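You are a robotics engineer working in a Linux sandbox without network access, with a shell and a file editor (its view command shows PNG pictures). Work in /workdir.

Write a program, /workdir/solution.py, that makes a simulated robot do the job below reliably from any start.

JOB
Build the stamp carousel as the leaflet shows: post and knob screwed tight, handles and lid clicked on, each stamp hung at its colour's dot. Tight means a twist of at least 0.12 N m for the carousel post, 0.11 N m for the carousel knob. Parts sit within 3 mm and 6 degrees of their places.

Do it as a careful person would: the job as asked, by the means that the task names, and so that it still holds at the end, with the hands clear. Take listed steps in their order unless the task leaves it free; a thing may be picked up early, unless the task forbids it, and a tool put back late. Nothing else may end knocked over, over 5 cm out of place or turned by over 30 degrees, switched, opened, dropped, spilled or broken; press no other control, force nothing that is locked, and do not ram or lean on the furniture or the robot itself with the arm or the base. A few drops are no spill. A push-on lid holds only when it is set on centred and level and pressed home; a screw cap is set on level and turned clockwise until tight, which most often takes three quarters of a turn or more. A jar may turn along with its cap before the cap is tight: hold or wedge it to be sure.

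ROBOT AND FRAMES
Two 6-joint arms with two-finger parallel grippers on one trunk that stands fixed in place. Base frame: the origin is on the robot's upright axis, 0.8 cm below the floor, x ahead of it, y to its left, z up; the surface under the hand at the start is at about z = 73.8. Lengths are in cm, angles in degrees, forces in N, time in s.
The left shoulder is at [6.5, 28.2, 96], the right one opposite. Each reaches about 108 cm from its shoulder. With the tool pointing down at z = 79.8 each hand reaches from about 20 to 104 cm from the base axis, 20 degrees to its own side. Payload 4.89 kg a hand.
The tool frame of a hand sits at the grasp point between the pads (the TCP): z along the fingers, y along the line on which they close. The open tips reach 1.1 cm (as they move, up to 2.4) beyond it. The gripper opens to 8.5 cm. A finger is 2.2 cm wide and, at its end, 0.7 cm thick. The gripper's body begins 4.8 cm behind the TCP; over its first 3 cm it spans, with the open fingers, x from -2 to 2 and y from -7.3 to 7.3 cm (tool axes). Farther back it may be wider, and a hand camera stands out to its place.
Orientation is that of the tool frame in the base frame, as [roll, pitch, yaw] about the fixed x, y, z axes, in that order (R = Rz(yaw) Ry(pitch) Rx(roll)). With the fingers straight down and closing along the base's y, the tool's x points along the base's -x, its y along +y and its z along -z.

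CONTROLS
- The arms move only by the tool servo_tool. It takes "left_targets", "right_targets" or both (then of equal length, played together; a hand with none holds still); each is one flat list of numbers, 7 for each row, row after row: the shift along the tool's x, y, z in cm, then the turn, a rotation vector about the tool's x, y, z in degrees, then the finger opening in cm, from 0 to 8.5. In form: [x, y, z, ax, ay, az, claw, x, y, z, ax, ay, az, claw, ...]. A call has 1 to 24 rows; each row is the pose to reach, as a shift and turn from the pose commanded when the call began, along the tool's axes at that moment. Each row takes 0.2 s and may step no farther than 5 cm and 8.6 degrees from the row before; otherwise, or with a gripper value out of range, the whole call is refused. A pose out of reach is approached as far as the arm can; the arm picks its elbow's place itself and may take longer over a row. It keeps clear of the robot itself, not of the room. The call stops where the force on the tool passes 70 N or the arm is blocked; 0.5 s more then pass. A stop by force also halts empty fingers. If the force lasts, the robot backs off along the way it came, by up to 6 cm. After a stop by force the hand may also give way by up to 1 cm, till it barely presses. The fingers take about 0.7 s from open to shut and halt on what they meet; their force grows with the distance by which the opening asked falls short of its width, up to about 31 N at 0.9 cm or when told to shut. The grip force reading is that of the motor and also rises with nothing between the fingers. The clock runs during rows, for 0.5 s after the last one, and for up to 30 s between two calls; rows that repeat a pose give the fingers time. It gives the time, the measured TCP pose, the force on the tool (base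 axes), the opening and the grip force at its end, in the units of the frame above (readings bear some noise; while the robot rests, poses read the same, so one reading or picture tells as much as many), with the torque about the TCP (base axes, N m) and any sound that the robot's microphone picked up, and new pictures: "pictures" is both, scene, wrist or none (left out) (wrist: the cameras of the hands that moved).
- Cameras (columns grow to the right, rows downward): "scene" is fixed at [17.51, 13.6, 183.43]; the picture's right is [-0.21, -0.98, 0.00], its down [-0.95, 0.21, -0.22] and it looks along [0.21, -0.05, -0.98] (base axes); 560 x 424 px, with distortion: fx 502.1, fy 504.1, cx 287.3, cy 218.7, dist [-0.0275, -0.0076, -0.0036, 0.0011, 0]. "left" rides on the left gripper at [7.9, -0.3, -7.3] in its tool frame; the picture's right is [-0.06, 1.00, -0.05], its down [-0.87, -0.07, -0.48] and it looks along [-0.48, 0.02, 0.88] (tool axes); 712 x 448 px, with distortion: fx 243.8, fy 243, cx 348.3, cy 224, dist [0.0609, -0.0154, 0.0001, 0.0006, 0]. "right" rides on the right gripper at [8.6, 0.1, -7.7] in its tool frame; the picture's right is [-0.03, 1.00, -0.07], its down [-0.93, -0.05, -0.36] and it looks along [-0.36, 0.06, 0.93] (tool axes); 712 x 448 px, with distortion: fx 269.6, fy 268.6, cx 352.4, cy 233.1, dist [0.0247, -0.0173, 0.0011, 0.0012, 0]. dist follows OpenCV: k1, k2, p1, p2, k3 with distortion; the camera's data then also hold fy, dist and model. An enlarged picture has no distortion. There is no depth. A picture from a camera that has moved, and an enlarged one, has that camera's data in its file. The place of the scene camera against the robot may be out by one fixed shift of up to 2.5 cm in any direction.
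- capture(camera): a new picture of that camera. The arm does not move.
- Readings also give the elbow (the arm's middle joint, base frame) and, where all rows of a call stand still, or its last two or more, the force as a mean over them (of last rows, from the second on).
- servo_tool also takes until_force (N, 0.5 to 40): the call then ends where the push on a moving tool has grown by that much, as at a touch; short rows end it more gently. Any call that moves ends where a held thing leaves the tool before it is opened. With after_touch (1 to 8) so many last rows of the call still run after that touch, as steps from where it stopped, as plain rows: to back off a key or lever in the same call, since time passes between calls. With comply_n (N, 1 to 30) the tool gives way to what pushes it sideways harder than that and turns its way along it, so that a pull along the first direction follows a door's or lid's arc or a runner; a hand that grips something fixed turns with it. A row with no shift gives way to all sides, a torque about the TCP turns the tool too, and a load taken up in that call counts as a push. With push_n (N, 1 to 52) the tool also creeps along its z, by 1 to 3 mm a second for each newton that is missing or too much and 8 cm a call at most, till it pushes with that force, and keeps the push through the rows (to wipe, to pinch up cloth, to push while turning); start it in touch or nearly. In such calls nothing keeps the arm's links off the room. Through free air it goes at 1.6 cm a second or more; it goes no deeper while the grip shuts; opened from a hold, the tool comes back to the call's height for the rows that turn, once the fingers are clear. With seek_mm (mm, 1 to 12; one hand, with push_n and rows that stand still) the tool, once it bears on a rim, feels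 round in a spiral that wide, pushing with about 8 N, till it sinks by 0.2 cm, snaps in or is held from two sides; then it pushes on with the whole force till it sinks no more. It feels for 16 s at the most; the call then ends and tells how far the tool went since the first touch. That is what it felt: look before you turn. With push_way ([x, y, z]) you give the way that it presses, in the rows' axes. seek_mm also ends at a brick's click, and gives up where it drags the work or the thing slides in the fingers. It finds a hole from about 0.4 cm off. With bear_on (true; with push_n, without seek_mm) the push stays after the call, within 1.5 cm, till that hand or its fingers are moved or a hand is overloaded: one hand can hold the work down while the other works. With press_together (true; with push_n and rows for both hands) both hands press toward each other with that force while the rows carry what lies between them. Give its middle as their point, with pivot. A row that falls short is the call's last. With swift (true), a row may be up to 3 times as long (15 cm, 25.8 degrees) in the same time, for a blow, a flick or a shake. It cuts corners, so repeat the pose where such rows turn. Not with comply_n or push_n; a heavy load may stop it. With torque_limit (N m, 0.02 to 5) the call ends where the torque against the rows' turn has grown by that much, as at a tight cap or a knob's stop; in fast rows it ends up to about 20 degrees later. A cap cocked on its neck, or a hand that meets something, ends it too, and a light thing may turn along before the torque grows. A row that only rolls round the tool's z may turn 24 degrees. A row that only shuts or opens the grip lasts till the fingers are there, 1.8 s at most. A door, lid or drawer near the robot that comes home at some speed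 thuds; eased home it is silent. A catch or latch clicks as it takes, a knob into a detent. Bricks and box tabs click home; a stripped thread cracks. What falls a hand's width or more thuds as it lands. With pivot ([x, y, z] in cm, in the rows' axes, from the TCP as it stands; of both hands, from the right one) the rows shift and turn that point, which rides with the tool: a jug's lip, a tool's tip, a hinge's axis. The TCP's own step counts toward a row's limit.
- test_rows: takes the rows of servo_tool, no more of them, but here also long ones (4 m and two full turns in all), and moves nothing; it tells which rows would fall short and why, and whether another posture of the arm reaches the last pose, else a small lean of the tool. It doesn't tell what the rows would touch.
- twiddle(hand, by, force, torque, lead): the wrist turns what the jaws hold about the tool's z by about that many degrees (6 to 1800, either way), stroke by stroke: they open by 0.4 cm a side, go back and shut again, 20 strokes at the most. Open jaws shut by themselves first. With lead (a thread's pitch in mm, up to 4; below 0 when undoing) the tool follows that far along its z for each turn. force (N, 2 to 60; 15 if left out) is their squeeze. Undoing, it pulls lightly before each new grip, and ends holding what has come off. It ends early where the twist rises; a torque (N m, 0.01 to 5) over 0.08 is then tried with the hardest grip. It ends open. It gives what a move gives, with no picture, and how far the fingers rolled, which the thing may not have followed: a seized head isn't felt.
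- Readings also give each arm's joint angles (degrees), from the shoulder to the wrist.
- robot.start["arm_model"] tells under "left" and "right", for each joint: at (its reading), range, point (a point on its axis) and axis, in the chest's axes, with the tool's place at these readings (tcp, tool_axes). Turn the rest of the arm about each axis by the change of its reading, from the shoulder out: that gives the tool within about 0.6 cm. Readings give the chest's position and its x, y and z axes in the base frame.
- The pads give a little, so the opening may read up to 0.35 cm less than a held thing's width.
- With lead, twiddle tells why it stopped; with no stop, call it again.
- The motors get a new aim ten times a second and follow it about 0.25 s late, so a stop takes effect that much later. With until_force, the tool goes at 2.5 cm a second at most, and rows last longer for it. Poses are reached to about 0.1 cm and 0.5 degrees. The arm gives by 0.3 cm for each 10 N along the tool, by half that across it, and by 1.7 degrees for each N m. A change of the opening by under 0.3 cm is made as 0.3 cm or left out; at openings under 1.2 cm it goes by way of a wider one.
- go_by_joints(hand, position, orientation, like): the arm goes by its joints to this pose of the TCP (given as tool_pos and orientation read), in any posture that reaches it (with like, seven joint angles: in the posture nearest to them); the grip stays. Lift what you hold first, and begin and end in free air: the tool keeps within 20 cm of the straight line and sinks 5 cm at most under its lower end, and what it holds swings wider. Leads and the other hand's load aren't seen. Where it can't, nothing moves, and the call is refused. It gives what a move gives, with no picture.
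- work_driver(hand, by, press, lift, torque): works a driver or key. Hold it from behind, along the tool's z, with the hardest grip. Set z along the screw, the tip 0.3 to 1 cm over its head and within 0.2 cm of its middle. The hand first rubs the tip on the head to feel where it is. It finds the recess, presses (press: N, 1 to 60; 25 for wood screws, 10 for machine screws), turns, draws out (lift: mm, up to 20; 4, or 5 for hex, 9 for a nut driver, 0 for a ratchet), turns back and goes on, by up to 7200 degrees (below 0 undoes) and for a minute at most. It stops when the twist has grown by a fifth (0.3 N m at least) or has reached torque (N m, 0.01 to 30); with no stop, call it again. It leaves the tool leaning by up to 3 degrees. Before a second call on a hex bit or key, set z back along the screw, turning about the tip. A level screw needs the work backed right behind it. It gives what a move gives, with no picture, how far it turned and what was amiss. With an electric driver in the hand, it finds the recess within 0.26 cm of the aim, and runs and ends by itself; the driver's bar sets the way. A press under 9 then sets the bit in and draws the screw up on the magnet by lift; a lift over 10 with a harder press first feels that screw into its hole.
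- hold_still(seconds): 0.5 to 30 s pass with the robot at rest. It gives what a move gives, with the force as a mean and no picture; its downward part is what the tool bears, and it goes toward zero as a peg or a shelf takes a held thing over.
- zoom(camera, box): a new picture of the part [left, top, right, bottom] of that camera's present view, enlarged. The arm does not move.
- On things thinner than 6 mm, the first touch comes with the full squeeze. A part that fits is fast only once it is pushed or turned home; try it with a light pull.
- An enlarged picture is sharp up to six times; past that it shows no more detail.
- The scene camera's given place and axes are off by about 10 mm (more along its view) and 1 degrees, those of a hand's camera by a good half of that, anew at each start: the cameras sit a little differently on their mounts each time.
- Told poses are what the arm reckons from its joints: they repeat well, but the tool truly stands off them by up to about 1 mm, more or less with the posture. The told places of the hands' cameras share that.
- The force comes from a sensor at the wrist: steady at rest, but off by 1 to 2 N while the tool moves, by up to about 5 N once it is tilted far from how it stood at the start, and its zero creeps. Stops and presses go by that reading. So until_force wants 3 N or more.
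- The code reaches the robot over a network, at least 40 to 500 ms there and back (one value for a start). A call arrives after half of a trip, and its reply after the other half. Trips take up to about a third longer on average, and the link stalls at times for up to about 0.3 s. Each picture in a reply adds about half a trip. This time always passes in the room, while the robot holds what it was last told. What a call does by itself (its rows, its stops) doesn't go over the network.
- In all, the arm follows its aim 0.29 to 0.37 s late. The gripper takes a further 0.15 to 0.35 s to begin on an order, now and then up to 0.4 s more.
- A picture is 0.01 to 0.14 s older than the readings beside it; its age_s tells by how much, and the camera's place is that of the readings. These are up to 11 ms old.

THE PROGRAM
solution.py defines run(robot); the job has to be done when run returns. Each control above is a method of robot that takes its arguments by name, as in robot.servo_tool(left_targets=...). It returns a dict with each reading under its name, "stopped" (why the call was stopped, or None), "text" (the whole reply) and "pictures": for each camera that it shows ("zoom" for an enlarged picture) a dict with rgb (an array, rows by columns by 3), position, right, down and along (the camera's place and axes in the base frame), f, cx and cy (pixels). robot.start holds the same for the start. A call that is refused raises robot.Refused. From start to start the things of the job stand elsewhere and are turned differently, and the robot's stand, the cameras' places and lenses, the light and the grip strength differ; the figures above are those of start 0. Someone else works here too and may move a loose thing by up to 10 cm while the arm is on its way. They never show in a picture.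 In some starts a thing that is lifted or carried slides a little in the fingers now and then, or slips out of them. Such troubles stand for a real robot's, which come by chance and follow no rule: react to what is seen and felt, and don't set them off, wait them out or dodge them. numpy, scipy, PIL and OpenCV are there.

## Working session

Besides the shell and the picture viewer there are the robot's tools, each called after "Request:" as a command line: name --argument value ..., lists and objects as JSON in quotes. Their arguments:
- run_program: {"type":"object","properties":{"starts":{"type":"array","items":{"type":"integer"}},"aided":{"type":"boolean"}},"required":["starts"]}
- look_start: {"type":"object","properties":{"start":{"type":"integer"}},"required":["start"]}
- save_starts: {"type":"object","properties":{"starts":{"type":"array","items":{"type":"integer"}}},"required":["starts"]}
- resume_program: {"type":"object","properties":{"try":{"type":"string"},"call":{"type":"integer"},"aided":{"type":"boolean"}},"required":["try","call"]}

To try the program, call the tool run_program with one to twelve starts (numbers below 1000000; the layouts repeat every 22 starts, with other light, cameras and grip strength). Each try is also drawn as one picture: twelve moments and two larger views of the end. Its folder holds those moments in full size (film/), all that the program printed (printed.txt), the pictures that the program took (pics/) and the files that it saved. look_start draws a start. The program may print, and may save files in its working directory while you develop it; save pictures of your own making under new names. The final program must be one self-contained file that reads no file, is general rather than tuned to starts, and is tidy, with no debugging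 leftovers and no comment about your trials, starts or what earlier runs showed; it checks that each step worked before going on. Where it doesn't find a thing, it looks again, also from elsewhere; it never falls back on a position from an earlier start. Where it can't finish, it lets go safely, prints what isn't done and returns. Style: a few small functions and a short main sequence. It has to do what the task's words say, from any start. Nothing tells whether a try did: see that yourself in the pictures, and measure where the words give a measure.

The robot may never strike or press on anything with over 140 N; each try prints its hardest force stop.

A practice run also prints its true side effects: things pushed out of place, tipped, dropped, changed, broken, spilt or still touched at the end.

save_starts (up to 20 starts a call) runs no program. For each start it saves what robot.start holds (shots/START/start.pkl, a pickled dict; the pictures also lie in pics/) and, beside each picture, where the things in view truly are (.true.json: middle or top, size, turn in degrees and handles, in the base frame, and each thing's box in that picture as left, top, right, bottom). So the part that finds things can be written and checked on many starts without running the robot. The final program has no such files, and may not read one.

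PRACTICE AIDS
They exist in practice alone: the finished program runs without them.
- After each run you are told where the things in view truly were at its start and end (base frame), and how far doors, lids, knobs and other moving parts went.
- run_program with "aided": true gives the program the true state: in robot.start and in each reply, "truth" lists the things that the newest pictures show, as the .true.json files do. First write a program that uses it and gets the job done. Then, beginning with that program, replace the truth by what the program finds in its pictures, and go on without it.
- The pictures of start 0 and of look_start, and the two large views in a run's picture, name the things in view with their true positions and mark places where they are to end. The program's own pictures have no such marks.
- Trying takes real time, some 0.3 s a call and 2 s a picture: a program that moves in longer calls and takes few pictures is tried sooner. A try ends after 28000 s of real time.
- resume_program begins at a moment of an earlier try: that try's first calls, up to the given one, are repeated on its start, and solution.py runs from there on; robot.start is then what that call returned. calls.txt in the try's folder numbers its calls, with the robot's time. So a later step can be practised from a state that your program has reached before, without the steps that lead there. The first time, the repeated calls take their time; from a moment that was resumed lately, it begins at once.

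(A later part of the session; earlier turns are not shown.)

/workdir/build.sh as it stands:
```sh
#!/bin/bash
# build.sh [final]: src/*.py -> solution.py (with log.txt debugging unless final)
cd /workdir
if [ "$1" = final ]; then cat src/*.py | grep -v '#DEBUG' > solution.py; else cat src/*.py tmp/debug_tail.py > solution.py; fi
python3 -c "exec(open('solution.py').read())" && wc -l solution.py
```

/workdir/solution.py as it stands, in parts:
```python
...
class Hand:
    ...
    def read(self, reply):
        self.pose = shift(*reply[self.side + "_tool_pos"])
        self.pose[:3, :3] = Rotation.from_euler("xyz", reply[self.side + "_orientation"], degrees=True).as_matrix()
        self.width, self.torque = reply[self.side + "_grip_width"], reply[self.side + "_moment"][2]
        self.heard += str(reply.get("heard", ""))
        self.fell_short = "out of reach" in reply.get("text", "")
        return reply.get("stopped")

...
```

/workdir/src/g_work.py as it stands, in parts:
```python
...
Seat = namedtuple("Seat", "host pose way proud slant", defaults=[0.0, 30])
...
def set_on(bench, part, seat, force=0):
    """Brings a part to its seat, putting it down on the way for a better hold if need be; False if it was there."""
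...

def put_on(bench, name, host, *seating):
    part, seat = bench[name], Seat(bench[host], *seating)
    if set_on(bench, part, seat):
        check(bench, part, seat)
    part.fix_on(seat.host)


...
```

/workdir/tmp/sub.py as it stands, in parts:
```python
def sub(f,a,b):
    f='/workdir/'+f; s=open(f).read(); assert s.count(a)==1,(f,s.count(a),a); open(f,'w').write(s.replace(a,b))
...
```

```bash
cd /workdir && PYTHONPATH=tmp python3 - <<'E'
from sub import *
sub('src/g_work.py','''def put_on(bench, name, host, *seating):
    part, seat = bench[name], Seat(bench[host], *seating)
    if set_on(bench, part, seat):
''','''def put_on(bench, name, host, *seating):
    part, seat = bench[name], Seat(bench[host], *seating)
    unchecked = part.host is not seat.host
    if set_on(bench, part, seat) or unchecked:
''')
E
python3 tmp/mkresume.py 031_start76 902 "ink pad" && python3 -c "exec(open('solution.py').read())"
```

```text
(no output)
```

Request:
resume_program --try "031_start76" --call 901 --aided true

```text
start 76: the program ran to its end; ended at 3013 s after 150 calls; force stops 0; side effects: none; picture: runs/033_start76/film.png
truly, at the start (base frame, cm): brass bearing middle [78.8, 31.8, 73.1], turned -110.0 degrees; slotted disc middle [80.5, 42.6, 73.6], turned 53.0 degrees; grey collar middle [73.0, 17.4, 73.1], turned -169.0 degrees; red stamp block middle [73.9, -39.1, 73.1], turned 167.0 degrees; orange stamp block middle [62.7, -7.0, 73.8], turned 100.0 degrees; yellow stamp block middle [70.5, -32.5, 73.8], turned 164.0 degrees; green stamp block middle [60.8, -37.1, 73.7], turned -143.0 degrees; blue stamp block middle [61.1, 3.4, 73.8], turned 8.0 degrees; purple stamp block middle [59.1, -30.0, 73.8], turned 170.0 degrees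; small ink pad middle [68.4, 22.6, 73.5], turned 16.0 degrees; carousel post middle [84.7, 20.0, 78.2], turned -71.0 degrees; carousel knob middle [66.5, -1.0, 74.0], turned -79.0 degrees; stamp handle middle [86.0, -14.2, 73.7], turned -96.0 degrees; stamp handle middle [88.8, -28.5, 73.7], turned -72.0 degrees; stamp handle middle [105.5, -23.6, 73.1], turned -158.0 degrees; stamp handle middle [82.0, -18.6, 73.7], turned -47.0 degrees
truly, at the end (base frame, cm): slotted disc middle [80.2, 8.2, 82.1], turned -91.0 degrees; grey collar middle [80.2, 8.1, 83.5], turned -161.0 degrees; red stamp block middle [80.1, 2.9, 78.0], turned -1.0 degrees; orange stamp block middle [84.8, 5.4, 78.0], turned 61.0 degrees; yellow stamp block middle [84.9, 10.8, 78.0], turned 118.0 degrees; blue stamp block middle [75.6, 10.9, 78.0], turned 59.0 degrees; purple stamp block middle [75.6, 5.6, 78.0], turned 120.0 degrees; small ink pad middle [80.2, -3.9, 74.8], turned 90.0 degrees; carousel post middle [80.2, 8.2, 79.5], turned 49.0 degrees; carousel knob middle [80.2, 8.2, 85.4], turned 68.0 degrees; stamp handle middle [84.8, 5.4, 81.2], turned -172.0 degrees; stamp handle middle [75.6, 5.6, 81.2], turned 159.0 degrees; stamp handle middle [84.9, 10.8, 81.2], turned 122.0 degrees; stamp handle middle [75.6, 10.9, 81.2], turned -72.0 degrees; stamp handle middle [80.2, 13.5, 81.2], turned -170.0 degrees; stamp handle middle [80.1, 2.9, 81.2], turned -36.0 degrees
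Trouble: the right hand met something
The carousel is built.
```

```bash
cd /workdir && grep -v approach runs/033_start76/log.txt | grep -E "pad|lid|TROUBLE|!!" | cut -c1-150 | head -40
```

```text
4 2557s find pad 0.50 [80.25 -3.88 74.77] 4.53 moved [0.13 -1.21 4.74] ERR[0.05 0.02 -0.23] t3
4 2557s seated? pad 0.05 0.03 4.70
8 2572s find pad 0.58 [80.18 -3.89 75.01] 2.98 moved [0.07 -0.24 6.54] ERR[-0.02 0.01 0.01] t3
8 2572s seated? pad 0.05 0.27 3.07
8 2572s plan pad right 2.32 2 7.13 1.10 [[18, 74, 76, 3, 1, 72.0], [18, 72, 76, 0, 0, 72.0]]
15 2602s find pad 0.65 [80.15 -3.88 75.05] 3.14 moved [0.03 -0.04 0.24] ERR[-0.05 0.02 0.05] t3
15 2602s plan pad right 1.88 1 7.13 1.10 [[18, 74, 76, 3, 1, 72.0], [18, 72, 76, 0, 0, 72.0]]
21 2627s confirm pad 0.65 [-0.01 -0.01 -0.00] 0.05
25 2635s confirm pad 0.49 [0.01 0.01 0.00] 0.00
27 2637s in hand pad 0.43 [-0.05 -0.02 0.01] -0.42 ERR[-0.00 0.01 0.01] t3
28 2637s in hand pad 0.43 [-0.06 -0.02 0.02] -0.46 ERR[-0.00 0.01 0.01] t3
28 2637s slide 0.00 [-0.01 -0.00 0.00] [-0.00 -0.04 -0.01]
31 2641s TROUBLE the right hand met something 
45 2669s find pad 0.58 [80.16 -3.97 75.06] 4.80 moved [0.09 1.09 5.45] ERR[-0.04 0.03 0.06] t4
45 2669s seated? pad 0.12 0.28 4.91
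49 2683s find pad 0.63 [80.16 -3.97 75.04] 4.82 moved [0.01 0.01 0.14] ERR[-0.04 0.03 0.04] t4
49 2683s seated? pad 0.08 0.26 4.92
49 2683s plan pad right 4.13 4 7.13 1.10 [[15, 70, 77, -3, 10, 74.0], [14, 70, 76, -4, 15, 76.0]]
55 2708s confirm pad 0.47 [0.01 0.00 -0.00] 0.13
57 2714s confirm pad 0.39 [-0.16 -0.02 0.03] 0.07
59 2716s in hand pad 0.31 [-0.07 -0.03 -0.03] -0.02 ERR[-0.05 0.17 0.00] t5
60 2716s in hand pad 0.31 [-0.07 -0.03 -0.03] -0.05 ERR[-0.05 0.17 -0.01] t5
60 2716s slide 0.00 [-0.00 0.00 0.00] [-0.00 -0.03 -0.01]
65 2723s touch pad [-0.11 -0.08 -0.51] [0.08 0.52 0.17]
66 2736s !! None stopped in row 6 (right hand): it sank and bears again, or is held from two sides; the commanded pose is now t 6 [[-0.11, 0.16, -0.36
67 2737s touch pad [-0.18 -0.01 -0.07] [0.16 0.12 0.80]
73 2749s find pad 0.58 [80.14 -3.91 74.89] 0.74 moved [0.18 -0.07 1.04] ERR[-0.06 -0.01 0.09] t0
73 2749s seated? pad 0.07 0.19 0.92
73 2749s DONE ink pad
79 2774s find lid 0.86 [61.88 38.30 73.17] 1.38 moved [0.03 -0.11 1.56] 
79 2774s seated? lid 46.00 -2.53 52.82
79 2774s plan lid left 1.78 3 7.31 1.10 [[10, 44, 74, -0, -0, 26.0], [-23, 76, 77, 0, -0, 112.0]]
83 2789s find pad 0.59 [80.19 -3.89 74.88] 0.26 moved [0.05 0.01 0.26] ERR[-0.01 0.01 0.08] t0
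86 2805s confirm lid 0.87 [-0.01 -0.01 0.00] 0.10
88 2811s confirm lid 0.80 [-0.01 0.02 0.00] 0.05
90 2813s in hand lid 0.80 [-0.05 -0.00 0.07] -0.30 
95 2826s in hand lid 0.64 [-0.04 0.00 0.37] -0.49 
95 2826s slide 0.25 [0.02 0.00 0.30] [-0.09 -0.19 0.06]
96 2826s confirm pad 0.63 [0.01 0.02 0.00] 0.01
99 2833s touch lid [0.01 0.05 -0.12] [0.05 0.12 0.23]
```

```bash
cd /workdir && sed -n '8,22p' runs/033_start76/log.txt | cut -c1-150; sed -n '925,945p' runs/033_start76/calls.txt | tr '\n' ';'; tail -32 runs/033_start76/log.txt | head -8 | cut -c1-140
```

```text
15 2602s plan pad right 1.88 1 7.13 1.10 [[18, 74, 76, 3, 1, 72.0], [18, 72, 76, 0, 0, 72.0]]
19 2619s find base 0.60 [80.16 3.52 74.03] 1.26 moved [0.10 -0.12 1.27] 
21 2627s confirm pad 0.65 [-0.01 -0.01 -0.00] 0.05
22 2632s approach [-0.05 -0.02 -0.05] [0.03 -0.23 0.03]
23 2633s approach [-0.05 -0.02 -0.05] [0.03 -0.23 0.03]
24 2635s approach [0.05 0.04 0.07] [0.33 0.17 0.05]
25 2635s confirm pad 0.49 [0.01 0.01 0.00] 0.00
26 2637s grip 7.13 7.13
27 2637s in hand pad 0.43 [-0.05 -0.02 0.01] -0.42 ERR[-0.00 0.01 0.01] t3
28 2637s in hand pad 0.43 [-0.06 -0.02 0.02] -0.46 ERR[-0.00 0.01 0.01] t3
28 2637s slide 0.00 [-0.01 -0.00 0.00] [-0.00 -0.04 -0.01]
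29 2637s confirm base 0.59 [0.04 -0.02 -0.00] 0.17
30 2640s approach [-0.06 -0.02 -0.08] [-0.10 0.20 0.07]
31 2641s TROUBLE the right hand met something 
45 2669s find pad 0.58 [80.16 -3.97 75.06] 4.80 moved [0.09 1.09 5.45] ERR[-0.04 0.03 0.06] t4
925 2632.8 s servo_tool;926 2633.9 s servo_tool;927 2635.0 s servo_tool;928 2635.2 s zoom;929 2637.3 s servo_tool;930 2637.4 s zoom;931 2637.8 s zoom;932 2638.2 s zoom;933 2640.5 s servo_tool;934 2641.8 s servo_tool;935 2643.4 s hold_still;936 2644.9 s servo_tool;937 2646.5 s servo_tool;938 2647.8 s servo_tool;939 2649.9 s servo_tool;940 2651.6 s hold_still;941 2653.7 s servo_tool;942 2657.9 s servo_tool;943 2659.6 s servo_tool;944 2662.7 s servo_tool;945 2666.0 s servo_tool;96 2826s confirm pad 0.63 [0.01 0.02 0.00] 0.01
97 2829s approach [0.07 -0.07 0.01] [0.11 0.01 0.27]
98 2831s approach [-0.02 -0.01 0.02] [0.11 0.01 -0.23]
99 2833s touch lid [0.01 0.05 -0.12] [0.05 0.12 0.23]
105 2849s confirm lid 0.69 [0.03 0.06 -0.00] 0.10
108 2857s !! snap None 22 []
113 2867s find lid 0.83 [80.18 -3.85 75.71] 0.55 moved [0.06 0.05 0.66] 
113 2867s seated? lid 0.05 0.02 0.35
```

```bash
cd /workdir && ./build.sh final; grep -nE "debug|truth|DEBUG|_tb|open\(" solution.py; awk 'length>120' solution.py | wc -l; rm -rf tmp/src_034; cp -r src tmp/src_034; python3 - <<'E'
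import ast,builtins,symtable
src=open('solution.py').read(); g={}; exec(src,g)
def walk(t):
    for s in t.get_symbols():
        if s.is_global() and s.is_referenced() and s.get_name() not in g and not hasattr(builtins,s.get_name()): print('undefined',s.get_name(),t.get_name())
        if t.get_type()==symtable.SymbolTableType.FUNCTION and s.is_local() and s.is_assigned() and not s.is_referenced() and s.get_name()!='_' and not any(s.get_name() in c.get_identifiers() for c in t.get_children()): print('unused local',s.get_name(),t.get_name())
    for c in t.get_children(): walk(c)
walk(symtable.symtable(src,'s','exec'))
import re
for n in g:
    if not n.startswith('__') and len(re.findall(r'\b'+n+r'\b',src))<2: print('unused',n)
for n in set(re.findall(r'    def (\w+)',src)):
    if not n.startswith('__') and len(re.findall(r'\b'+n+r'\b',src))<2: print('unused method',n)
print(re.findall(r'\.score\b|search\.\w+',src))
E
```

```text
1671 solution.py
0
undefined angle top
undefined k top
undefined colour top
undefined peg top
undefined rectangle top
undefined y top
undefined way top
undefined block top
unused local rays edges
unused local lines offsets
unused local core overlap
unused local spots_a triangulate
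unused local spots_b triangulate
unused local foot find_leaflet
unused local slope balls
unused local move between
unused local out views
unused local scenery look
unused local skin look
unused local hidden look
unused local template calibrate
unused local around get_ready
unused local stations plan
unused local picture in_hand
unused local scenery in_hand
unused local down in_hand
unused run
[]
```

Request:
run_program --starts '[21,113,115,116,117,119,122,123,124,125,127,129]'

```text
start 21: the program ran to its end; ended at 2720 s after 901 calls; force stops 0; side effects: none; picture: runs/034_start21/film.png
truly, at the start (base frame, cm): brass bearing middle [37.6, 13.6, 74.7], turned -119.0 degrees; slotted disc middle [61.1, 35.9, 75.2], turned 103.0 degrees; grey collar middle [62.7, 2.3, 74.7], turned 3.0 degrees; red stamp block middle [36.1, -41.6, 75.5], turned -88.0 degrees; orange stamp block middle [45.2, -39.4, 75.5], turned -33.0 degrees; yellow stamp block middle [31.1, -11.7, 75.5], turned -101.0 degrees; green stamp block middle [47.5, -31.5, 75.5], turned -89.0 degrees; blue stamp block middle [43.5, -12.3, 75.5], turned 3.0 degrees; purple stamp block middle [35.7, -20.5, 75.5], turned -174.0 degrees; small ink pad middle [40.9, 23.1, 75.2], turned -174.0 degrees; carousel post middle [59.3, 17.4, 80.2], turned -36.0 degrees; carousel knob middle [37.0, -0.8, 75.7], turned -99.0 degrees; stamp handle middle [57.9, -19.3, 77.1], turned -30.0 degrees; stamp handle middle [68.3, -24.4, 74.8], turned 5.0 degrees; stamp handle middle [72.8, -36.6, 74.8], turned 15.0 degrees; stamp handle middle [55.0, -15.7, 75.3], turned -123.0 degrees
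truly, at the end (base frame, cm): brass bearing middle [53.3, 5.7, 82.9], turned -120.0 degrees; slotted disc middle [53.3, 5.8, 84.4], turned -89.0 degrees; grey collar middle [53.3, 5.7, 85.8], turned 51.0 degrees; red stamp block middle [53.3, 0.1, 80.0], turned -2.0 degrees; orange stamp block middle [58.3, 2.9, 80.0], turned 62.0 degrees; yellow stamp block middle [58.2, 8.7, 80.0], turned -59.0 degrees; green stamp block middle [53.2, 11.4, 80.0], turned 0.0 degrees; blue stamp block middle [48.2, 8.6, 80.0], turned 59.0 degrees; purple stamp block middle [48.3, 2.9, 80.0], turned 120.0 degrees; small ink pad middle [53.5, -7.1, 76.6], turned 91.0 degrees; carousel post middle [53.3, 5.8, 81.6], turned -170.0 degrees; carousel knob middle [53.3, 5.8, 87.8], turned 27.0 degrees; stamp handle middle [53.3, 0.1, 83.3], turned 58.0 degrees; stamp handle middle [48.3, 2.9, 83.3], turned -19.0 degrees; stamp handle middle [58.2, 8.7, 83.3], turned 176.0 degrees; stamp handle middle [48.2, 8.6, 83.3], turned 99.0 degrees
Trouble: the collar has moved
Trouble: the collar does not lie in the fingers as it should
Trouble: the collar does not lie in the fingers as it should
The carousel is built.

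start 113: the program ran to its end; ended at 2746 s after 907 calls; force stops 0; side effects: none; picture: runs/034_start113/film.png
truly, at the start (base frame, cm): brass bearing middle [80.3, 28.8, 73.7], turned 51.0 degrees; slotted disc middle [98.0, 45.7, 74.1], turned -74.0 degrees; grey collar middle [94.2, 34.9, 73.6], turned 170.0 degrees; red stamp block middle [76.8, -22.1, 74.4], turned -94.0 degrees; orange stamp block middle [71.0, -0.9, 74.4], turned -90.0 degrees; yellow stamp block middle [69.2, -7.4, 74.4], turned 121.0 degrees; green stamp block middle [69.7, -20.1, 74.4], turned 88.0 degrees; blue stamp block middle [66.0, -15.6, 74.4], turned 170.0 degrees; purple stamp block middle [64.7, 3.3, 74.4], turned -57.0 degrees; small ink pad middle [70.5, 33.3, 74.1], turned 79.0 degrees; carousel post middle [91.7, 26.0, 78.8], turned 128.0 degrees; carousel knob middle [72.4, 8.7, 74.6], turned -85.0 degrees; stamp handle middle [92.7, -6.4, 74.2], turned 92.0 degrees; stamp handle middle [105.4, -15.2, 73.6], turned -171.0 degrees; stamp handle middle [95.2, -31.2, 73.6], turned -143.0 degrees; stamp handle middle [86.9, -5.9, 74.2], turned -43.0 degrees
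truly, at the end (base frame, cm): brass bearing middle [86.8, 14.9, 81.4], turned 41.0 degrees; slotted disc middle [86.8, 14.9, 82.9], turned -97.0 degrees; grey collar middle [86.8, 14.9, 84.3], turned 166.0 degrees; red stamp block middle [86.1, 9.5, 78.6], turned -7.0 degrees; orange stamp block middle [91.2, 11.6, 78.6], turned -128.0 degrees; yellow stamp block middle [91.9, 17.0, 78.6], turned 113.0 degrees; green stamp block middle [87.5, 20.4, 78.6], turned 173.0 degrees; blue stamp block middle [82.5, 18.2, 78.6], turned -127.0 degrees; purple stamp block middle [81.8, 12.8, 78.6], turned -67.0 degrees; small ink pad middle [85.6, 2.6, 75.4], turned 84.0 degrees; carousel post middle [86.8, 14.9, 80.2], turned -65.0 degrees; carousel knob middle [86.8, 14.9, 86.2], turned 61.0 degrees; stamp handle middle [81.8, 12.8, 81.9], turned 91.0 degrees; stamp handle middle [91.9, 17.0, 81.9], turned 176.0 degrees; stamp handle middle [82.5, 18.2, 81.9], turned -136.0 degrees; stamp handle middle [91.2, 11.6, 81.9], turned 125.0 degrees
The carousel is built.

start 115: the program ran to its end; ended at 2566 s after 836 calls; force stops 0; side effects: none; picture: runs/034_start115/film.png
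truly, at the start (base frame, cm): brass bearing middle [47.2, 29.3, 74.5], turned 74.0 degrees; slotted disc middle [59.4, 47.9, 75.0], turned -134.0 degrees; grey collar middle [51.7, 11.8, 74.5], turned -33.0 degrees; red stamp block middle [49.7, -6.7, 75.2], turned -9.0 degrees; orange stamp block middle [42.5, -1.7, 75.2], turned -133.0 degrees; yellow stamp block middle [53.8, -31.2, 74.7], turned 89.0 degrees; green stamp block middle [53.5, -15.8, 75.2], turned -119.0 degrees; blue stamp block middle [43.1, -10.0, 75.2], turned 84.0 degrees; purple stamp block middle [41.4, -26.9, 75.2], turned -177.0 degrees; small ink pad middle [58.3, 36.1, 74.9], turned -97.0 degrees; carousel post middle [65.8, 29.3, 79.6], turned 40.0 degrees; carousel knob middle [47.5, 8.4, 75.4], turned -133.0 degrees; stamp handle middle [73.2, -6.1, 74.9], turned -3.0 degrees; stamp handle middle [67.3, -14.9, 75.1], turned 1.0 degrees; stamp handle middle [79.3, -21.0, 74.5], turned 34.0 degrees; stamp handle middle [64.4, -8.7, 75.1], turned 29.0 degrees
truly, at the end (base frame, cm): brass bearing middle [61.1, 18.2, 82.2], turned 71.0 degrees; slotted disc middle [61.2, 18.2, 83.6], turned -89.0 degrees; grey collar middle [61.1, 18.2, 85.0], turned -44.0 degrees; red stamp block middle [61.2, 12.8, 79.4], turned 2.0 degrees; orange stamp block middle [65.8, 15.5, 79.4], turned -120.0 degrees; yellow stamp block middle [65.8, 20.9, 79.4], turned 120.0 degrees; green stamp block middle [61.1, 23.5, 79.4], turned 179.0 degrees; blue stamp block middle [56.4, 20.9, 79.4], turned 61.0 degrees; purple stamp block middle [56.4, 15.5, 79.4], turned 122.0 degrees; small ink pad middle [61.6, 6.0, 76.2], turned -88.0 degrees; carousel post middle [61.2, 18.2, 81.0], turned -21.0 degrees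; carousel knob middle [61.2, 18.2, 86.9], turned -144.0 degrees; stamp handle middle [56.4, 15.5, 82.6], turned -53.0 degrees; stamp handle middle [65.8, 15.5, 82.6], turned 10.0 degrees; stamp handle middle [65.8, 20.9, 82.6], turned 167.0 degrees; stamp handle middle [61.2, 12.8, 82.6], turned 176.0 degrees
The carousel is built.

start 116: the program ran to its end; ended at 3147 s after 906 calls; force stops 0; side effects: none; picture: runs/034_start116/film.png
truly, at the start (base frame, cm): brass bearing middle [34.6, 23.8, 73.2], turned 2.0 degrees; slotted disc middle [47.8, 47.0, 73.6], turned -64.0 degrees; grey collar middle [59.5, 12.3, 73.2], turned 75.0 degrees; red stamp block middle [33.2, 17.9, 73.9], turned 124.0 degrees; orange stamp block middle [31.3, -11.5, 73.9], turned 135.0 degrees; yellow stamp block middle [32.1, -19.2, 73.9], turned 35.0 degrees; green stamp block middle [28.6, -0.1, 73.7], turned -113.0 degrees; blue stamp block middle [33.1, -32.0, 73.3], turned -30.0 degrees; purple stamp block middle [33.8, 8.0, 73.9], turned -166.0 degrees; small ink pad middle [37.1, 30.1, 73.6], turned 99.0 degrees; carousel post middle [54.7, 31.3, 78.4], turned -144.0 degrees; carousel knob middle [39.3, 12.7, 74.1], turned -106.0 degrees; stamp handle middle [63.9, -10.1, 73.2], turned -27.0 degrees; stamp handle middle [65.8, -16.1, 73.2], turned 30.0 degrees; stamp handle middle [65.8, -24.5, 73.2], turned 64.0 degrees; stamp handle middle [51.0, -3.9, 73.7], turned 142.0 degrees
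truly, at the end (base frame, cm): slotted disc middle [50.8, 17.4, 82.4], turned -87.0 degrees; grey collar middle [50.8, 17.4, 83.8], turned 67.0 degrees; red stamp block middle [51.0, 11.9, 78.2], turned -176.0 degrees; orange stamp block middle [55.8, 15.0, 78.2], turned 63.0 degrees; yellow stamp block middle [55.4, 20.3, 78.2], turned 123.0 degrees; green stamp block middle [50.5, 22.9, 78.2], turned 2.0 degrees; blue stamp block middle [45.9, 19.8, 78.2], turned 64.0 degrees; purple stamp block middle [46.2, 14.5, 78.2], turned -58.0 degrees; small ink pad middle [51.1, 5.1, 74.9], turned 91.0 degrees; carousel post middle [50.8, 17.4, 79.7], turned -142.0 degrees; carousel knob middle [50.8, 17.4, 85.7], turned 57.0 degrees; stamp handle middle [55.8, 15.0, 81.4], turned -24.0 degrees; stamp handle middle [46.2, 14.5, 81.4], turned 84.0 degrees; stamp handle middle [55.4, 20.3, 81.4], turned -96.0 degrees; stamp handle middle [50.5, 22.9, 81.4], turned 169.0 degrees; stamp handle middle [51.0, 11.9, 81.4], turned 8.0 degrees
Trouble: the lid does not go into its place
The carousel is built.

start 117: the program ran to its end; ended at 2599 s after 863 calls; force stops 0; side effects: none; picture: runs/034_start117/film.png
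truly, at the start (base frame, cm): brass bearing middle [63.1, 28.4, 74.9], turned 76.0 degrees; slotted disc middle [74.4, 47.3, 75.4], turned 84.0 degrees; grey collar middle [64.5, 17.5, 74.9], turned -166.0 degrees; red stamp block middle [80.5, -28.5, 75.1], turned 1.0 degrees; orange stamp block middle [70.2, -29.5, 75.1], turned 77.0 degrees; yellow stamp block middle [57.9, -10.6, 75.6], turned -154.0 degrees; green stamp block middle [61.8, -22.6, 75.6], turned -169.0 degrees; blue stamp block middle [74.3, -13.3, 75.6], turned 49.0 degrees; purple stamp block middle [66.7, 6.5, 75.6], turned 72.0 degrees; small ink pad middle [57.9, 37.6, 75.3], turned 153.0 degrees; carousel post middle [76.9, 32.9, 80.0], turned -84.0 degrees; carousel knob middle [63.1, 11.5, 75.8], turned -92.0 degrees; stamp handle middle [84.0, 0.1, 75.5], turned 19.0 degrees; stamp handle middle [90.0, -9.9, 75.3], turned -13.0 degrees; stamp handle middle [88.6, -20.9, 75.5], turned 126.0 degrees; stamp handle middle [77.9, -0.5, 75.5], turned 10.0 degrees
truly, at the end (base frame, cm): brass bearing middle [75.6, 20.6, 82.6], turned 84.0 degrees; slotted disc middle [75.6, 20.6, 84.0], turned -85.0 degrees; grey collar middle [75.6, 20.5, 85.4], turned -171.0 degrees; red stamp block middle [76.1, 15.2, 79.8], turned 4.0 degrees; orange stamp block middle [80.4, 18.2, 79.8], turned 66.0 degrees; yellow stamp block middle [79.9, 23.6, 79.8], turned -55.0 degrees; green stamp block middle [75.0, 25.8, 79.8], turned -173.0 degrees; blue stamp block middle [70.8, 22.7, 79.8], turned 65.0 degrees; purple stamp block middle [71.1, 17.5, 79.8], turned 127.0 degrees; small ink pad middle [77.1, 8.6, 76.7], turned -83.0 degrees; carousel post middle [75.6, 20.6, 81.3], turned 37.0 degrees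; carousel knob middle [75.6, 20.6, 87.3], turned 115.0 degrees; stamp handle middle [79.9, 23.6, 83.0], turned 69.0 degrees; stamp handle middle [80.4, 18.2, 83.0], turned 160.0 degrees; stamp handle middle [76.1, 15.2, 83.0], turned 163.0 degrees; stamp handle middle [71.1, 17.5, 83.0], turned -167.0 degrees
The carousel is built.

start 119: the program ran to its end; ended at 2756 s after 892 calls; force stops 0; side effects: none; picture: runs/034_start119/film.png
truly, at the start (base frame, cm): brass bearing middle [79.7, 23.1, 73.3], turned -55.0 degrees; slotted disc middle [86.1, 32.5, 73.8], turned -40.0 degrees; grey collar middle [89.4, 1.3, 73.3], turned 139.0 degrees; red stamp block middle [66.0, -28.2, 74.0], turned -69.0 degrees; orange stamp block middle [71.6, -22.3, 74.0], turned 53.0 degrees; yellow stamp block middle [62.8, 4.5, 74.0], turned 81.0 degrees; green stamp block middle [76.2, -40.3, 74.0], turned -28.0 degrees; blue stamp block middle [58.2, -26.7, 74.0], turned -109.0 degrees; purple stamp block middle [62.3, -36.9, 74.0], turned -31.0 degrees; small ink pad middle [71.0, 22.2, 73.7], turned 126.0 degrees; carousel post middle [85.4, 17.3, 78.5], turned -6.0 degrees; carousel knob middle [66.8, -0.9, 74.2], turned -144.0 degrees; stamp handle middle [90.1, -20.1, 73.7], turned 24.0 degrees; stamp handle middle [88.4, -30.2, 73.9], turned 145.0 degrees; stamp handle middle [86.2, -39.9, 73.9], turned 64.0 degrees; stamp handle middle [78.5, -19.9, 75.5], turned 0.0 degrees
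truly, at the end (base frame, cm): brass bearing middle [81.2, 4.4, 81.1], turned -64.0 degrees; slotted disc middle [81.2, 4.4, 82.6], turned -94.0 degrees; grey collar middle [81.2, 4.4, 84.0], turned 132.0 degrees; red stamp block middle [80.7, -1.1, 78.3], turned -4.0 degrees; orange stamp block middle [85.7, 1.3, 78.3], turned 57.0 degrees; yellow stamp block middle [86.1, 6.8, 78.3], turned 116.0 degrees; green stamp block middle [81.5, 9.9, 78.3], turned -5.0 degrees; blue stamp block middle [76.7, 7.5, 78.3], turned -123.0 degrees; purple stamp block middle [76.2, 2.0, 78.3], turned -64.0 degrees; small ink pad middle [80.5, -8.1, 75.1], turned -93.0 degrees; carousel post middle [81.2, 4.4, 79.9], turned 15.0 degrees; carousel knob middle [81.2, 4.4, 85.9], turned 3.0 degrees; stamp handle middle [76.7, 7.5, 81.6], turned 177.0 degrees; stamp handle middle [86.1, 6.8, 81.6], turned -120.0 degrees; stamp handle middle [85.7, 1.3, 81.6], turned 165.0 degrees; stamp handle middle [81.5, 9.9, 81.6], turned -5.0 degrees
The carousel is built.

start 122: the program ran to its end; ended at 3492 s after 1024 calls; force stops 0; side effects: none; picture: runs/034_start122/film.png
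truly, at the start (base frame, cm): brass bearing middle [79.1, 20.7, 73.4], turned -153.0 degrees; slotted disc middle [79.2, 39.3, 73.8], turned -55.0 degrees; grey collar middle [77.1, 29.5, 73.4], turned -78.0 degrees; red stamp block middle [66.7, -8.0, 74.1], turned -73.0 degrees; orange stamp block middle [63.4, -30.2, 74.1], turned -74.0 degrees; yellow stamp block middle [57.9, -14.1, 74.1], turned 79.0 degrees; green stamp block middle [56.0, -7.3, 73.9], turned 65.0 degrees; blue stamp block middle [74.4, -27.8, 74.1], turned -123.0 degrees; purple stamp block middle [56.3, -28.9, 74.0], turned 167.0 degrees; small ink pad middle [66.1, 17.8, 73.8], turned 168.0 degrees; carousel post middle [82.8, 18.6, 78.4], turned 72.0 degrees; carousel knob middle [66.9, -0.9, 74.2], turned 110.0 degrees; stamp handle middle [91.3, -21.3, 73.4], turned -131.0 degrees; stamp handle middle [105.0, -24.5, 73.4], turned -71.0 degrees; stamp handle middle [95.1, -36.9, 73.4], turned 150.0 degrees; stamp handle middle [80.0, -11.1, 73.9], turned 26.0 degrees
truly, at the end (base frame, cm): brass bearing middle [78.4, 8.2, 81.0], turned -160.0 degrees; slotted disc middle [78.3, 8.2, 82.3], turned -92.0 degrees; grey collar middle [78.3, 8.2, 83.7], turned -90.0 degrees; red stamp block middle [78.1, 2.8, 78.2], turned -2.0 degrees; orange stamp block middle [82.8, 5.3, 78.2], turned -123.0 degrees; yellow stamp block middle [83.1, 10.7, 78.2], turned 117.0 degrees; green stamp block middle [78.6, 13.5, 78.2], turned 178.0 degrees; blue stamp block middle [73.8, 11.0, 78.2], turned -124.0 degrees; purple stamp block middle [73.7, 5.7, 78.2], turned 120.0 degrees; small ink pad middle [78.2, -3.8, 75.1], turned 89.0 degrees; carousel post middle [78.4, 8.2, 79.7], turned 177.0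 degrees; carousel knob middle [78.4, 8.2, 85.6], turned -106.0 degrees; stamp handle middle [78.1, 2.8, 81.4], turned -115.0 degrees; stamp handle middle [83.1, 10.7, 81.4], turned -60.0 degrees; stamp handle middle [73.7, 5.7, 81.4], turned 123.0 degrees; stamp handle middle [82.8, 5.3, 81.4], turned -23.0 degrees
Trouble: the pad slipped from the fingers
Trouble: the pad does not go into its place
The carousel is built.

start 123: the program ran to its end; ended at 3007 s after 906 calls; force stops 0; side effects: none; picture: runs/034_start123/film.png
truly, at the start (base frame, cm): brass bearing middle [35.6, 28.2, 74.7], turned -64.0 degrees; slotted disc middle [59.3, 47.8, 75.1], turned -156.0 degrees; grey collar middle [41.4, 26.8, 74.6], turned 31.0 degrees; red stamp block middle [36.9, -13.5, 75.4], turned -67.0 degrees; orange stamp block middle [52.3, -27.9, 75.4], turned 153.0 degrees; yellow stamp block middle [33.4, 8.2, 75.4], turned -83.0 degrees; green stamp block middle [43.5, -32.5, 74.8], turned 167.0 degrees; blue stamp block middle [44.5, 0.4, 75.4], turned -106.0 degrees; purple stamp block middle [35.1, -22.4, 75.4], turned 72.0 degrees; small ink pad middle [43.2, 36.6, 75.1], turned -179.0 degrees; carousel post middle [54.6, 29.4, 79.7], turned 88.0 degrees; carousel knob middle [39.2, 10.4, 75.5], turned -106.0 degrees; stamp handle middle [65.3, 1.3, 74.9], turned -34.0 degrees; stamp handle middle [66.3, -13.5, 74.9], turned 39.0 degrees; stamp handle middle [80.5, -9.5, 74.7], turned 60.0 degrees; stamp handle middle [58.4, -4.1, 75.2], turned -18.0 degrees
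truly, at the end (base frame, cm): brass bearing middle [52.6, 16.6, 82.3], turned -60.0 degrees; slotted disc middle [52.5, 16.6, 83.6], turned -85.0 degrees; grey collar middle [52.5, 16.6, 85.0], turned 15.0 degrees; red stamp block middle [52.9, 11.2, 79.5], turned 6.0 degrees; orange stamp block middle [57.3, 14.2, 79.5], turned -114.0 degrees; yellow stamp block middle [57.0, 19.6, 79.5], turned -55.0 degrees; green stamp block middle [52.0, 21.8, 79.5], turned -177.0 degrees; blue stamp block middle [47.7, 18.8, 79.5], turned -114.0 degrees; purple stamp block middle [48.1, 13.5, 79.5], turned 125.0 degrees; small ink pad middle [53.8, 4.6, 76.4], turned -84.0 degrees; carousel post middle [52.6, 16.6, 81.0], turned 157.0 degrees; carousel knob middle [52.6, 16.6, 86.9], turned 165.0 degrees; stamp handle middle [57.3, 14.2, 82.7], turned -53.0 degrees; stamp handle middle [57.0, 19.6, 82.7], turned -101.0 degrees; stamp handle middle [48.1, 13.5, 82.7], turned 116.0 degrees; stamp handle middle [47.7, 18.8, 82.7], turned -169.0 degrees
The carousel is built.

start 124: the program ran to its end; ended at 3354 s after 993 calls; force stops 0; side effects: none; picture: runs/034_start124/film.png
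truly, at the start (base frame, cm): brass bearing middle [31.1, 12.9, 74.1], turned 105.0 degrees; slotted disc middle [49.5, 44.1, 74.6], turned 42.0 degrees; grey collar middle [35.9, 10.2, 74.1], turned 3.0 degrees; red stamp block middle [26.5, -14.7, 74.8], turned -104.0 degrees; orange stamp block middle [25.7, 0.1, 74.8], turned 178.0 degrees; yellow stamp block middle [31.4, -31.3, 74.8], turned -34.0 degrees; green stamp block middle [42.8, -32.6, 74.8], turned 46.0 degrees; blue stamp block middle [32.1, -9.2, 74.8], turned 71.0 degrees; purple stamp block middle [35.8, -32.3, 74.8], turned 124.0 degrees; small ink pad middle [32.1, 25.8, 74.5], turned 175.0 degrees; carousel post middle [52.1, 26.1, 79.4], turned -91.0 degrees; carousel knob middle [31.4, 4.2, 75.0], turned -24.0 degrees; stamp handle middle [56.3, -13.0, 74.7], turned 3.0 degrees; stamp handle middle [55.8, -18.0, 74.6], turned -106.0 degrees; stamp handle middle [64.5, -24.1, 74.1], turned -101.0 degrees; stamp handle middle [46.7, -6.5, 74.7], turned 31.0 degrees
truly, at the end (base frame, cm): slotted disc middle [45.7, 13.9, 83.6], turned -90.0 degrees; grey collar middle [45.7, 13.9, 85.1], turned 25.0 degrees; red stamp block middle [45.7, 8.2, 79.2], turned -180.0 degrees; orange stamp block middle [50.6, 11.0, 79.2], turned -119.0 degrees; yellow stamp block middle [50.6, 16.7, 79.2], turned -61.0 degrees; green stamp block middle [45.7, 19.5, 79.2], turned 2.0 degrees; blue stamp block middle [40.8, 16.7, 79.2], turned 60.0 degrees; purple stamp block middle [40.8, 11.1, 79.2], turned 120.0 degrees; small ink pad middle [46.1, 1.1, 75.9], turned 92.0 degrees; carousel post middle [45.7, 13.9, 80.8], turned -131.0 degrees; carousel knob middle [45.7, 13.9, 87.1], turned 180.0 degrees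; stamp handle middle [40.8, 16.7, 82.6], turned -37.0 degrees; stamp handle middle [50.6, 11.0, 82.6], turned -38.0 degrees; stamp handle middle [40.8, 11.1, 82.6], turned 113.0 degrees; stamp handle middle [50.6, 16.7, 82.6], turned -9.0 degrees; stamp handle middle [45.7, 19.5, 82.6], turned 107.0 degrees
Trouble: no clear way for the left hand
The carousel is built.

start 125: the program ran to its end; ended at 2598 s after 841 calls; force stops 0; side effects: none; picture: runs/034_start125/film.png
truly, at the start (base frame, cm): brass bearing middle [50.9, 23.4, 74.7], turned -98.0 degrees; slotted disc middle [69.8, 49.4, 75.2], turned -74.0 degrees; grey collar middle [62.8, 29.9, 74.7], turned -110.0 degrees; red stamp block middle [49.7, 9.2, 75.4], turned -58.0 degrees; orange stamp block middle [53.3, -27.3, 75.4], turned 0.0 degrees; yellow stamp block middle [54.2, 1.3, 75.4], turned 27.0 degrees; green stamp block middle [60.6, -11.1, 75.4], turned 68.0 degrees; blue stamp block middle [53.4, -7.8, 75.4], turned 119.0 degrees; purple stamp block middle [57.5, -5.1, 75.4], turned 114.0 degrees; small ink pad middle [51.3, 39.6, 75.1], turned -84.0 degrees; carousel post middle [71.7, 30.0, 79.9], turned 141.0 degrees; carousel knob middle [60.4, 11.5, 75.6], turned 30.0 degrees; stamp handle middle [80.6, -0.7, 75.1], turned 14.0 degrees; stamp handle middle [90.5, -18.7, 74.7], turned 23.0 degrees; stamp handle middle [76.7, -24.7, 75.3], turned -40.0 degrees; stamp handle middle [71.9, -8.3, 75.3], turned -66.0 degrees
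truly, at the end (base frame, cm): brass bearing middle [69.1, 18.4, 82.5], turned -99.0 degrees; slotted disc middle [69.0, 18.4, 84.0], turned -83.0 degrees; grey collar middle [69.0, 18.4, 85.4], turned -109.0 degrees; red stamp block middle [69.6, 13.0, 79.7], turned 6.0 degrees; orange stamp block middle [74.1, 16.2, 79.7], turned 67.0 degrees; yellow stamp block middle [73.3, 21.7, 79.7], turned 128.0 degrees; green stamp block middle [68.3, 23.7, 79.7], turned 6.0 degrees; blue stamp block middle [64.0, 20.5, 79.7], turned 66.0 degrees; purple stamp block middle [64.6, 15.2, 79.7], turned 127.0 degrees; small ink pad middle [70.6, 6.1, 76.5], turned -83.0 degrees; carousel post middle [69.0, 18.4, 81.3], turned 7.0 degrees; carousel knob middle [69.0, 18.4, 87.3], turned -59.0 degrees; stamp handle middle [64.6, 15.2, 83.0], turned 11.0 degrees; stamp handle middle [73.3, 21.7, 83.0], turned 97.0 degrees; stamp handle middle [74.1, 16.2, 83.0], turned -79.0 degrees; stamp handle middle [64.0, 20.5, 83.0], turned -61.0 degrees
The carousel is built.

start 127: the program ran to its end; ended at 2833 s after 842 calls; force stops 0; side effects: none; picture: runs/034_start127/film.png
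truly, at the start (base frame, cm): brass bearing middle [56.4, 18.6, 74.0], turned -152.0 degrees; slotted disc middle [76.3, 44.9, 74.5], turned -81.0 degrees; grey collar middle [58.6, 14.5, 74.0], turned -136.0 degrees; red stamp block middle [60.5, -34.6, 74.2], turned -131.0 degrees; orange stamp block middle [66.0, -20.0, 74.7], turned 179.0 degrees; yellow stamp block middle [60.9, -0.7, 74.7], turned 64.0 degrees; green stamp block middle [50.8, 13.5, 74.7], turned -90.0 degrees; blue stamp block middle [55.7, -28.4, 74.7], turned -137.0 degrees; purple stamp block middle [65.4, -11.5, 74.7], turned 35.0 degrees; small ink pad middle [57.0, 27.5, 74.4], turned 146.0 degrees; carousel post middle [73.2, 28.3, 79.1], turned 176.0 degrees; carousel knob middle [54.5, 7.2, 74.9], turned -140.0 degrees; stamp handle middle [84.2, -2.0, 74.0], turned -2.0 degrees; stamp handle middle [81.4, -15.3, 74.6], turned 95.0 degrees; stamp handle middle [86.5, -25.0, 74.0], turned -62.0 degrees; stamp handle middle [75.4, -6.9, 74.6], turned 60.0 degrees
truly, at the end (base frame, cm): brass bearing middle [70.2, 14.9, 81.7], turned -153.0 degrees; slotted disc middle [70.2, 14.9, 83.1], turned -86.0 degrees; grey collar middle [70.2, 14.9, 84.5], turned -146.0 degrees; red stamp block middle [70.6, 9.5, 78.9], turned -175.0 degrees; orange stamp block middle [75.0, 12.5, 78.9], turned -114.0 degrees; yellow stamp block middle [74.7, 17.8, 78.9], turned 123.0 degrees; green stamp block middle [69.9, 20.3, 78.9], turned 3.0 degrees; blue stamp block middle [65.4, 17.3, 78.9], turned -115.0 degrees; purple stamp block middle [65.8, 11.9, 78.9], turned 125.0 degrees; small ink pad middle [71.1, 2.7, 75.7], turned -86.0 degrees; carousel post middle [70.2, 14.9, 80.4], turned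 51.0 degrees; carousel knob middle [70.2, 14.9, 86.4], turned -176.0 degrees; stamp handle middle [65.8, 11.9, 82.1], turned -111.0 degrees; stamp handle middle [75.0, 12.5, 82.1], turned -136.0 degrees; stamp handle middle [74.7, 17.8, 82.1], turned -155.0 degrees; stamp handle middle [69.9, 20.3, 82.1], turned -49.0 degrees
The carousel is built.

start 129: the program ran to its end; ended at 2679 s after 857 calls; force stops 0; side effects: none; picture: runs/034_start129/film.png
truly, at the start (base frame, cm): brass bearing middle [39.7, 6.8, 73.3], turned -7.0 degrees; slotted disc middle [50.4, 50.6, 73.8], turned -74.0 degrees; grey collar middle [45.3, 9.8, 73.3], turned -171.0 degrees; red stamp block middle [48.2, -33.5, 73.4], turned -154.0 degrees; orange stamp block middle [35.1, 5.1, 74.0], turned 164.0 degrees; yellow stamp block middle [49.3, -17.9, 74.0], turned -10.0 degrees; green stamp block middle [52.2, -23.8, 74.0], turned 121.0 degrees; blue stamp block middle [36.3, -22.4, 74.0], turned -138.0 degrees; purple stamp block middle [41.6, 1.0, 74.0], turned -116.0 degrees; small ink pad middle [36.5, 24.7, 73.7], turned 63.0 degrees; carousel post middle [57.2, 26.9, 78.4], turned -111.0 degrees; carousel knob middle [35.7, 12.4, 74.2], turned 108.0 degrees; stamp handle middle [59.4, -7.6, 73.9], turned -179.0 degrees; stamp handle middle [65.4, -17.1, 73.7], turned 38.0 degrees; stamp handle middle [66.0, -22.1, 73.7], turned 39.0 degrees; stamp handle middle [54.2, -9.5, 75.5], turned 100.0 degrees
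truly, at the end (base frame, cm): brass bearing middle [53.8, 16.0, 81.0], turned -15.0 degrees; slotted disc middle [53.8, 16.0, 82.4], turned -86.0 degrees; grey collar middle [53.8, 16.0, 83.8], turned -154.0 degrees; red stamp block middle [54.2, 10.6, 78.2], turned -177.0 degrees; orange stamp block middle [58.7, 13.6, 78.2], turned -116.0 degrees; yellow stamp block middle [58.2, 19.1, 78.2], turned -56.0 degrees; green stamp block middle [53.4, 21.4, 78.2], turned -175.0 degrees; blue stamp block middle [48.9, 18.4, 78.2], turned -116.0 degrees; purple stamp block middle [49.4, 12.9, 78.2], turned -56.0 degrees; small ink pad middle [54.7, 3.8, 75.0], turned 94.0 degrees; carousel post middle [53.8, 16.0, 79.7], turned 58.0 degrees; carousel knob middle [53.8, 16.0, 85.7], turned 135.0 degrees; stamp handle middle [58.7, 13.6, 81.4], turned 44.0 degrees; stamp handle middle [49.4, 12.9, 81.4], turned 99.0 degrees; stamp handle middle [58.2, 19.1, 81.4], turned -39.0 degrees; stamp handle middle [53.4, 21.4, 81.4], turned 164.0 degrees
The carousel is built.
```

```bash
cd /workdir; cat > tmp/q.py <<'E'
import glob,os,cv2,numpy as np
for name,idx in (('lid',(-16,-15)),('disc',(-14,-13))):
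    ims=[]
    for s in (21,113,115,116,117,119,122,123,124,125,127,129):
        f=sorted(glob.glob(f'runs/034_start{s}/pics/*zoom.png'),key=lambda f:int(os.path.basename(f).split('_')[0]))
        for k in idx:
            im=cv2.resize(cv2.imread(f[k]),(380,239),interpolation=cv2.INTER_AREA); cv2.putText(im,str(s),(4,20),0,.7,(0,255,255),2); ims.append(im)
    cv2.imwrite(f'tmp/end_{name}.png',np.vstack([np.hstack(ims[k:k+4]) for k in range(0,24,4)]))
E
python3 tmp/q.py; cmp solution.py runs/034_start21/solution.py && echo same
```

```text
same
```

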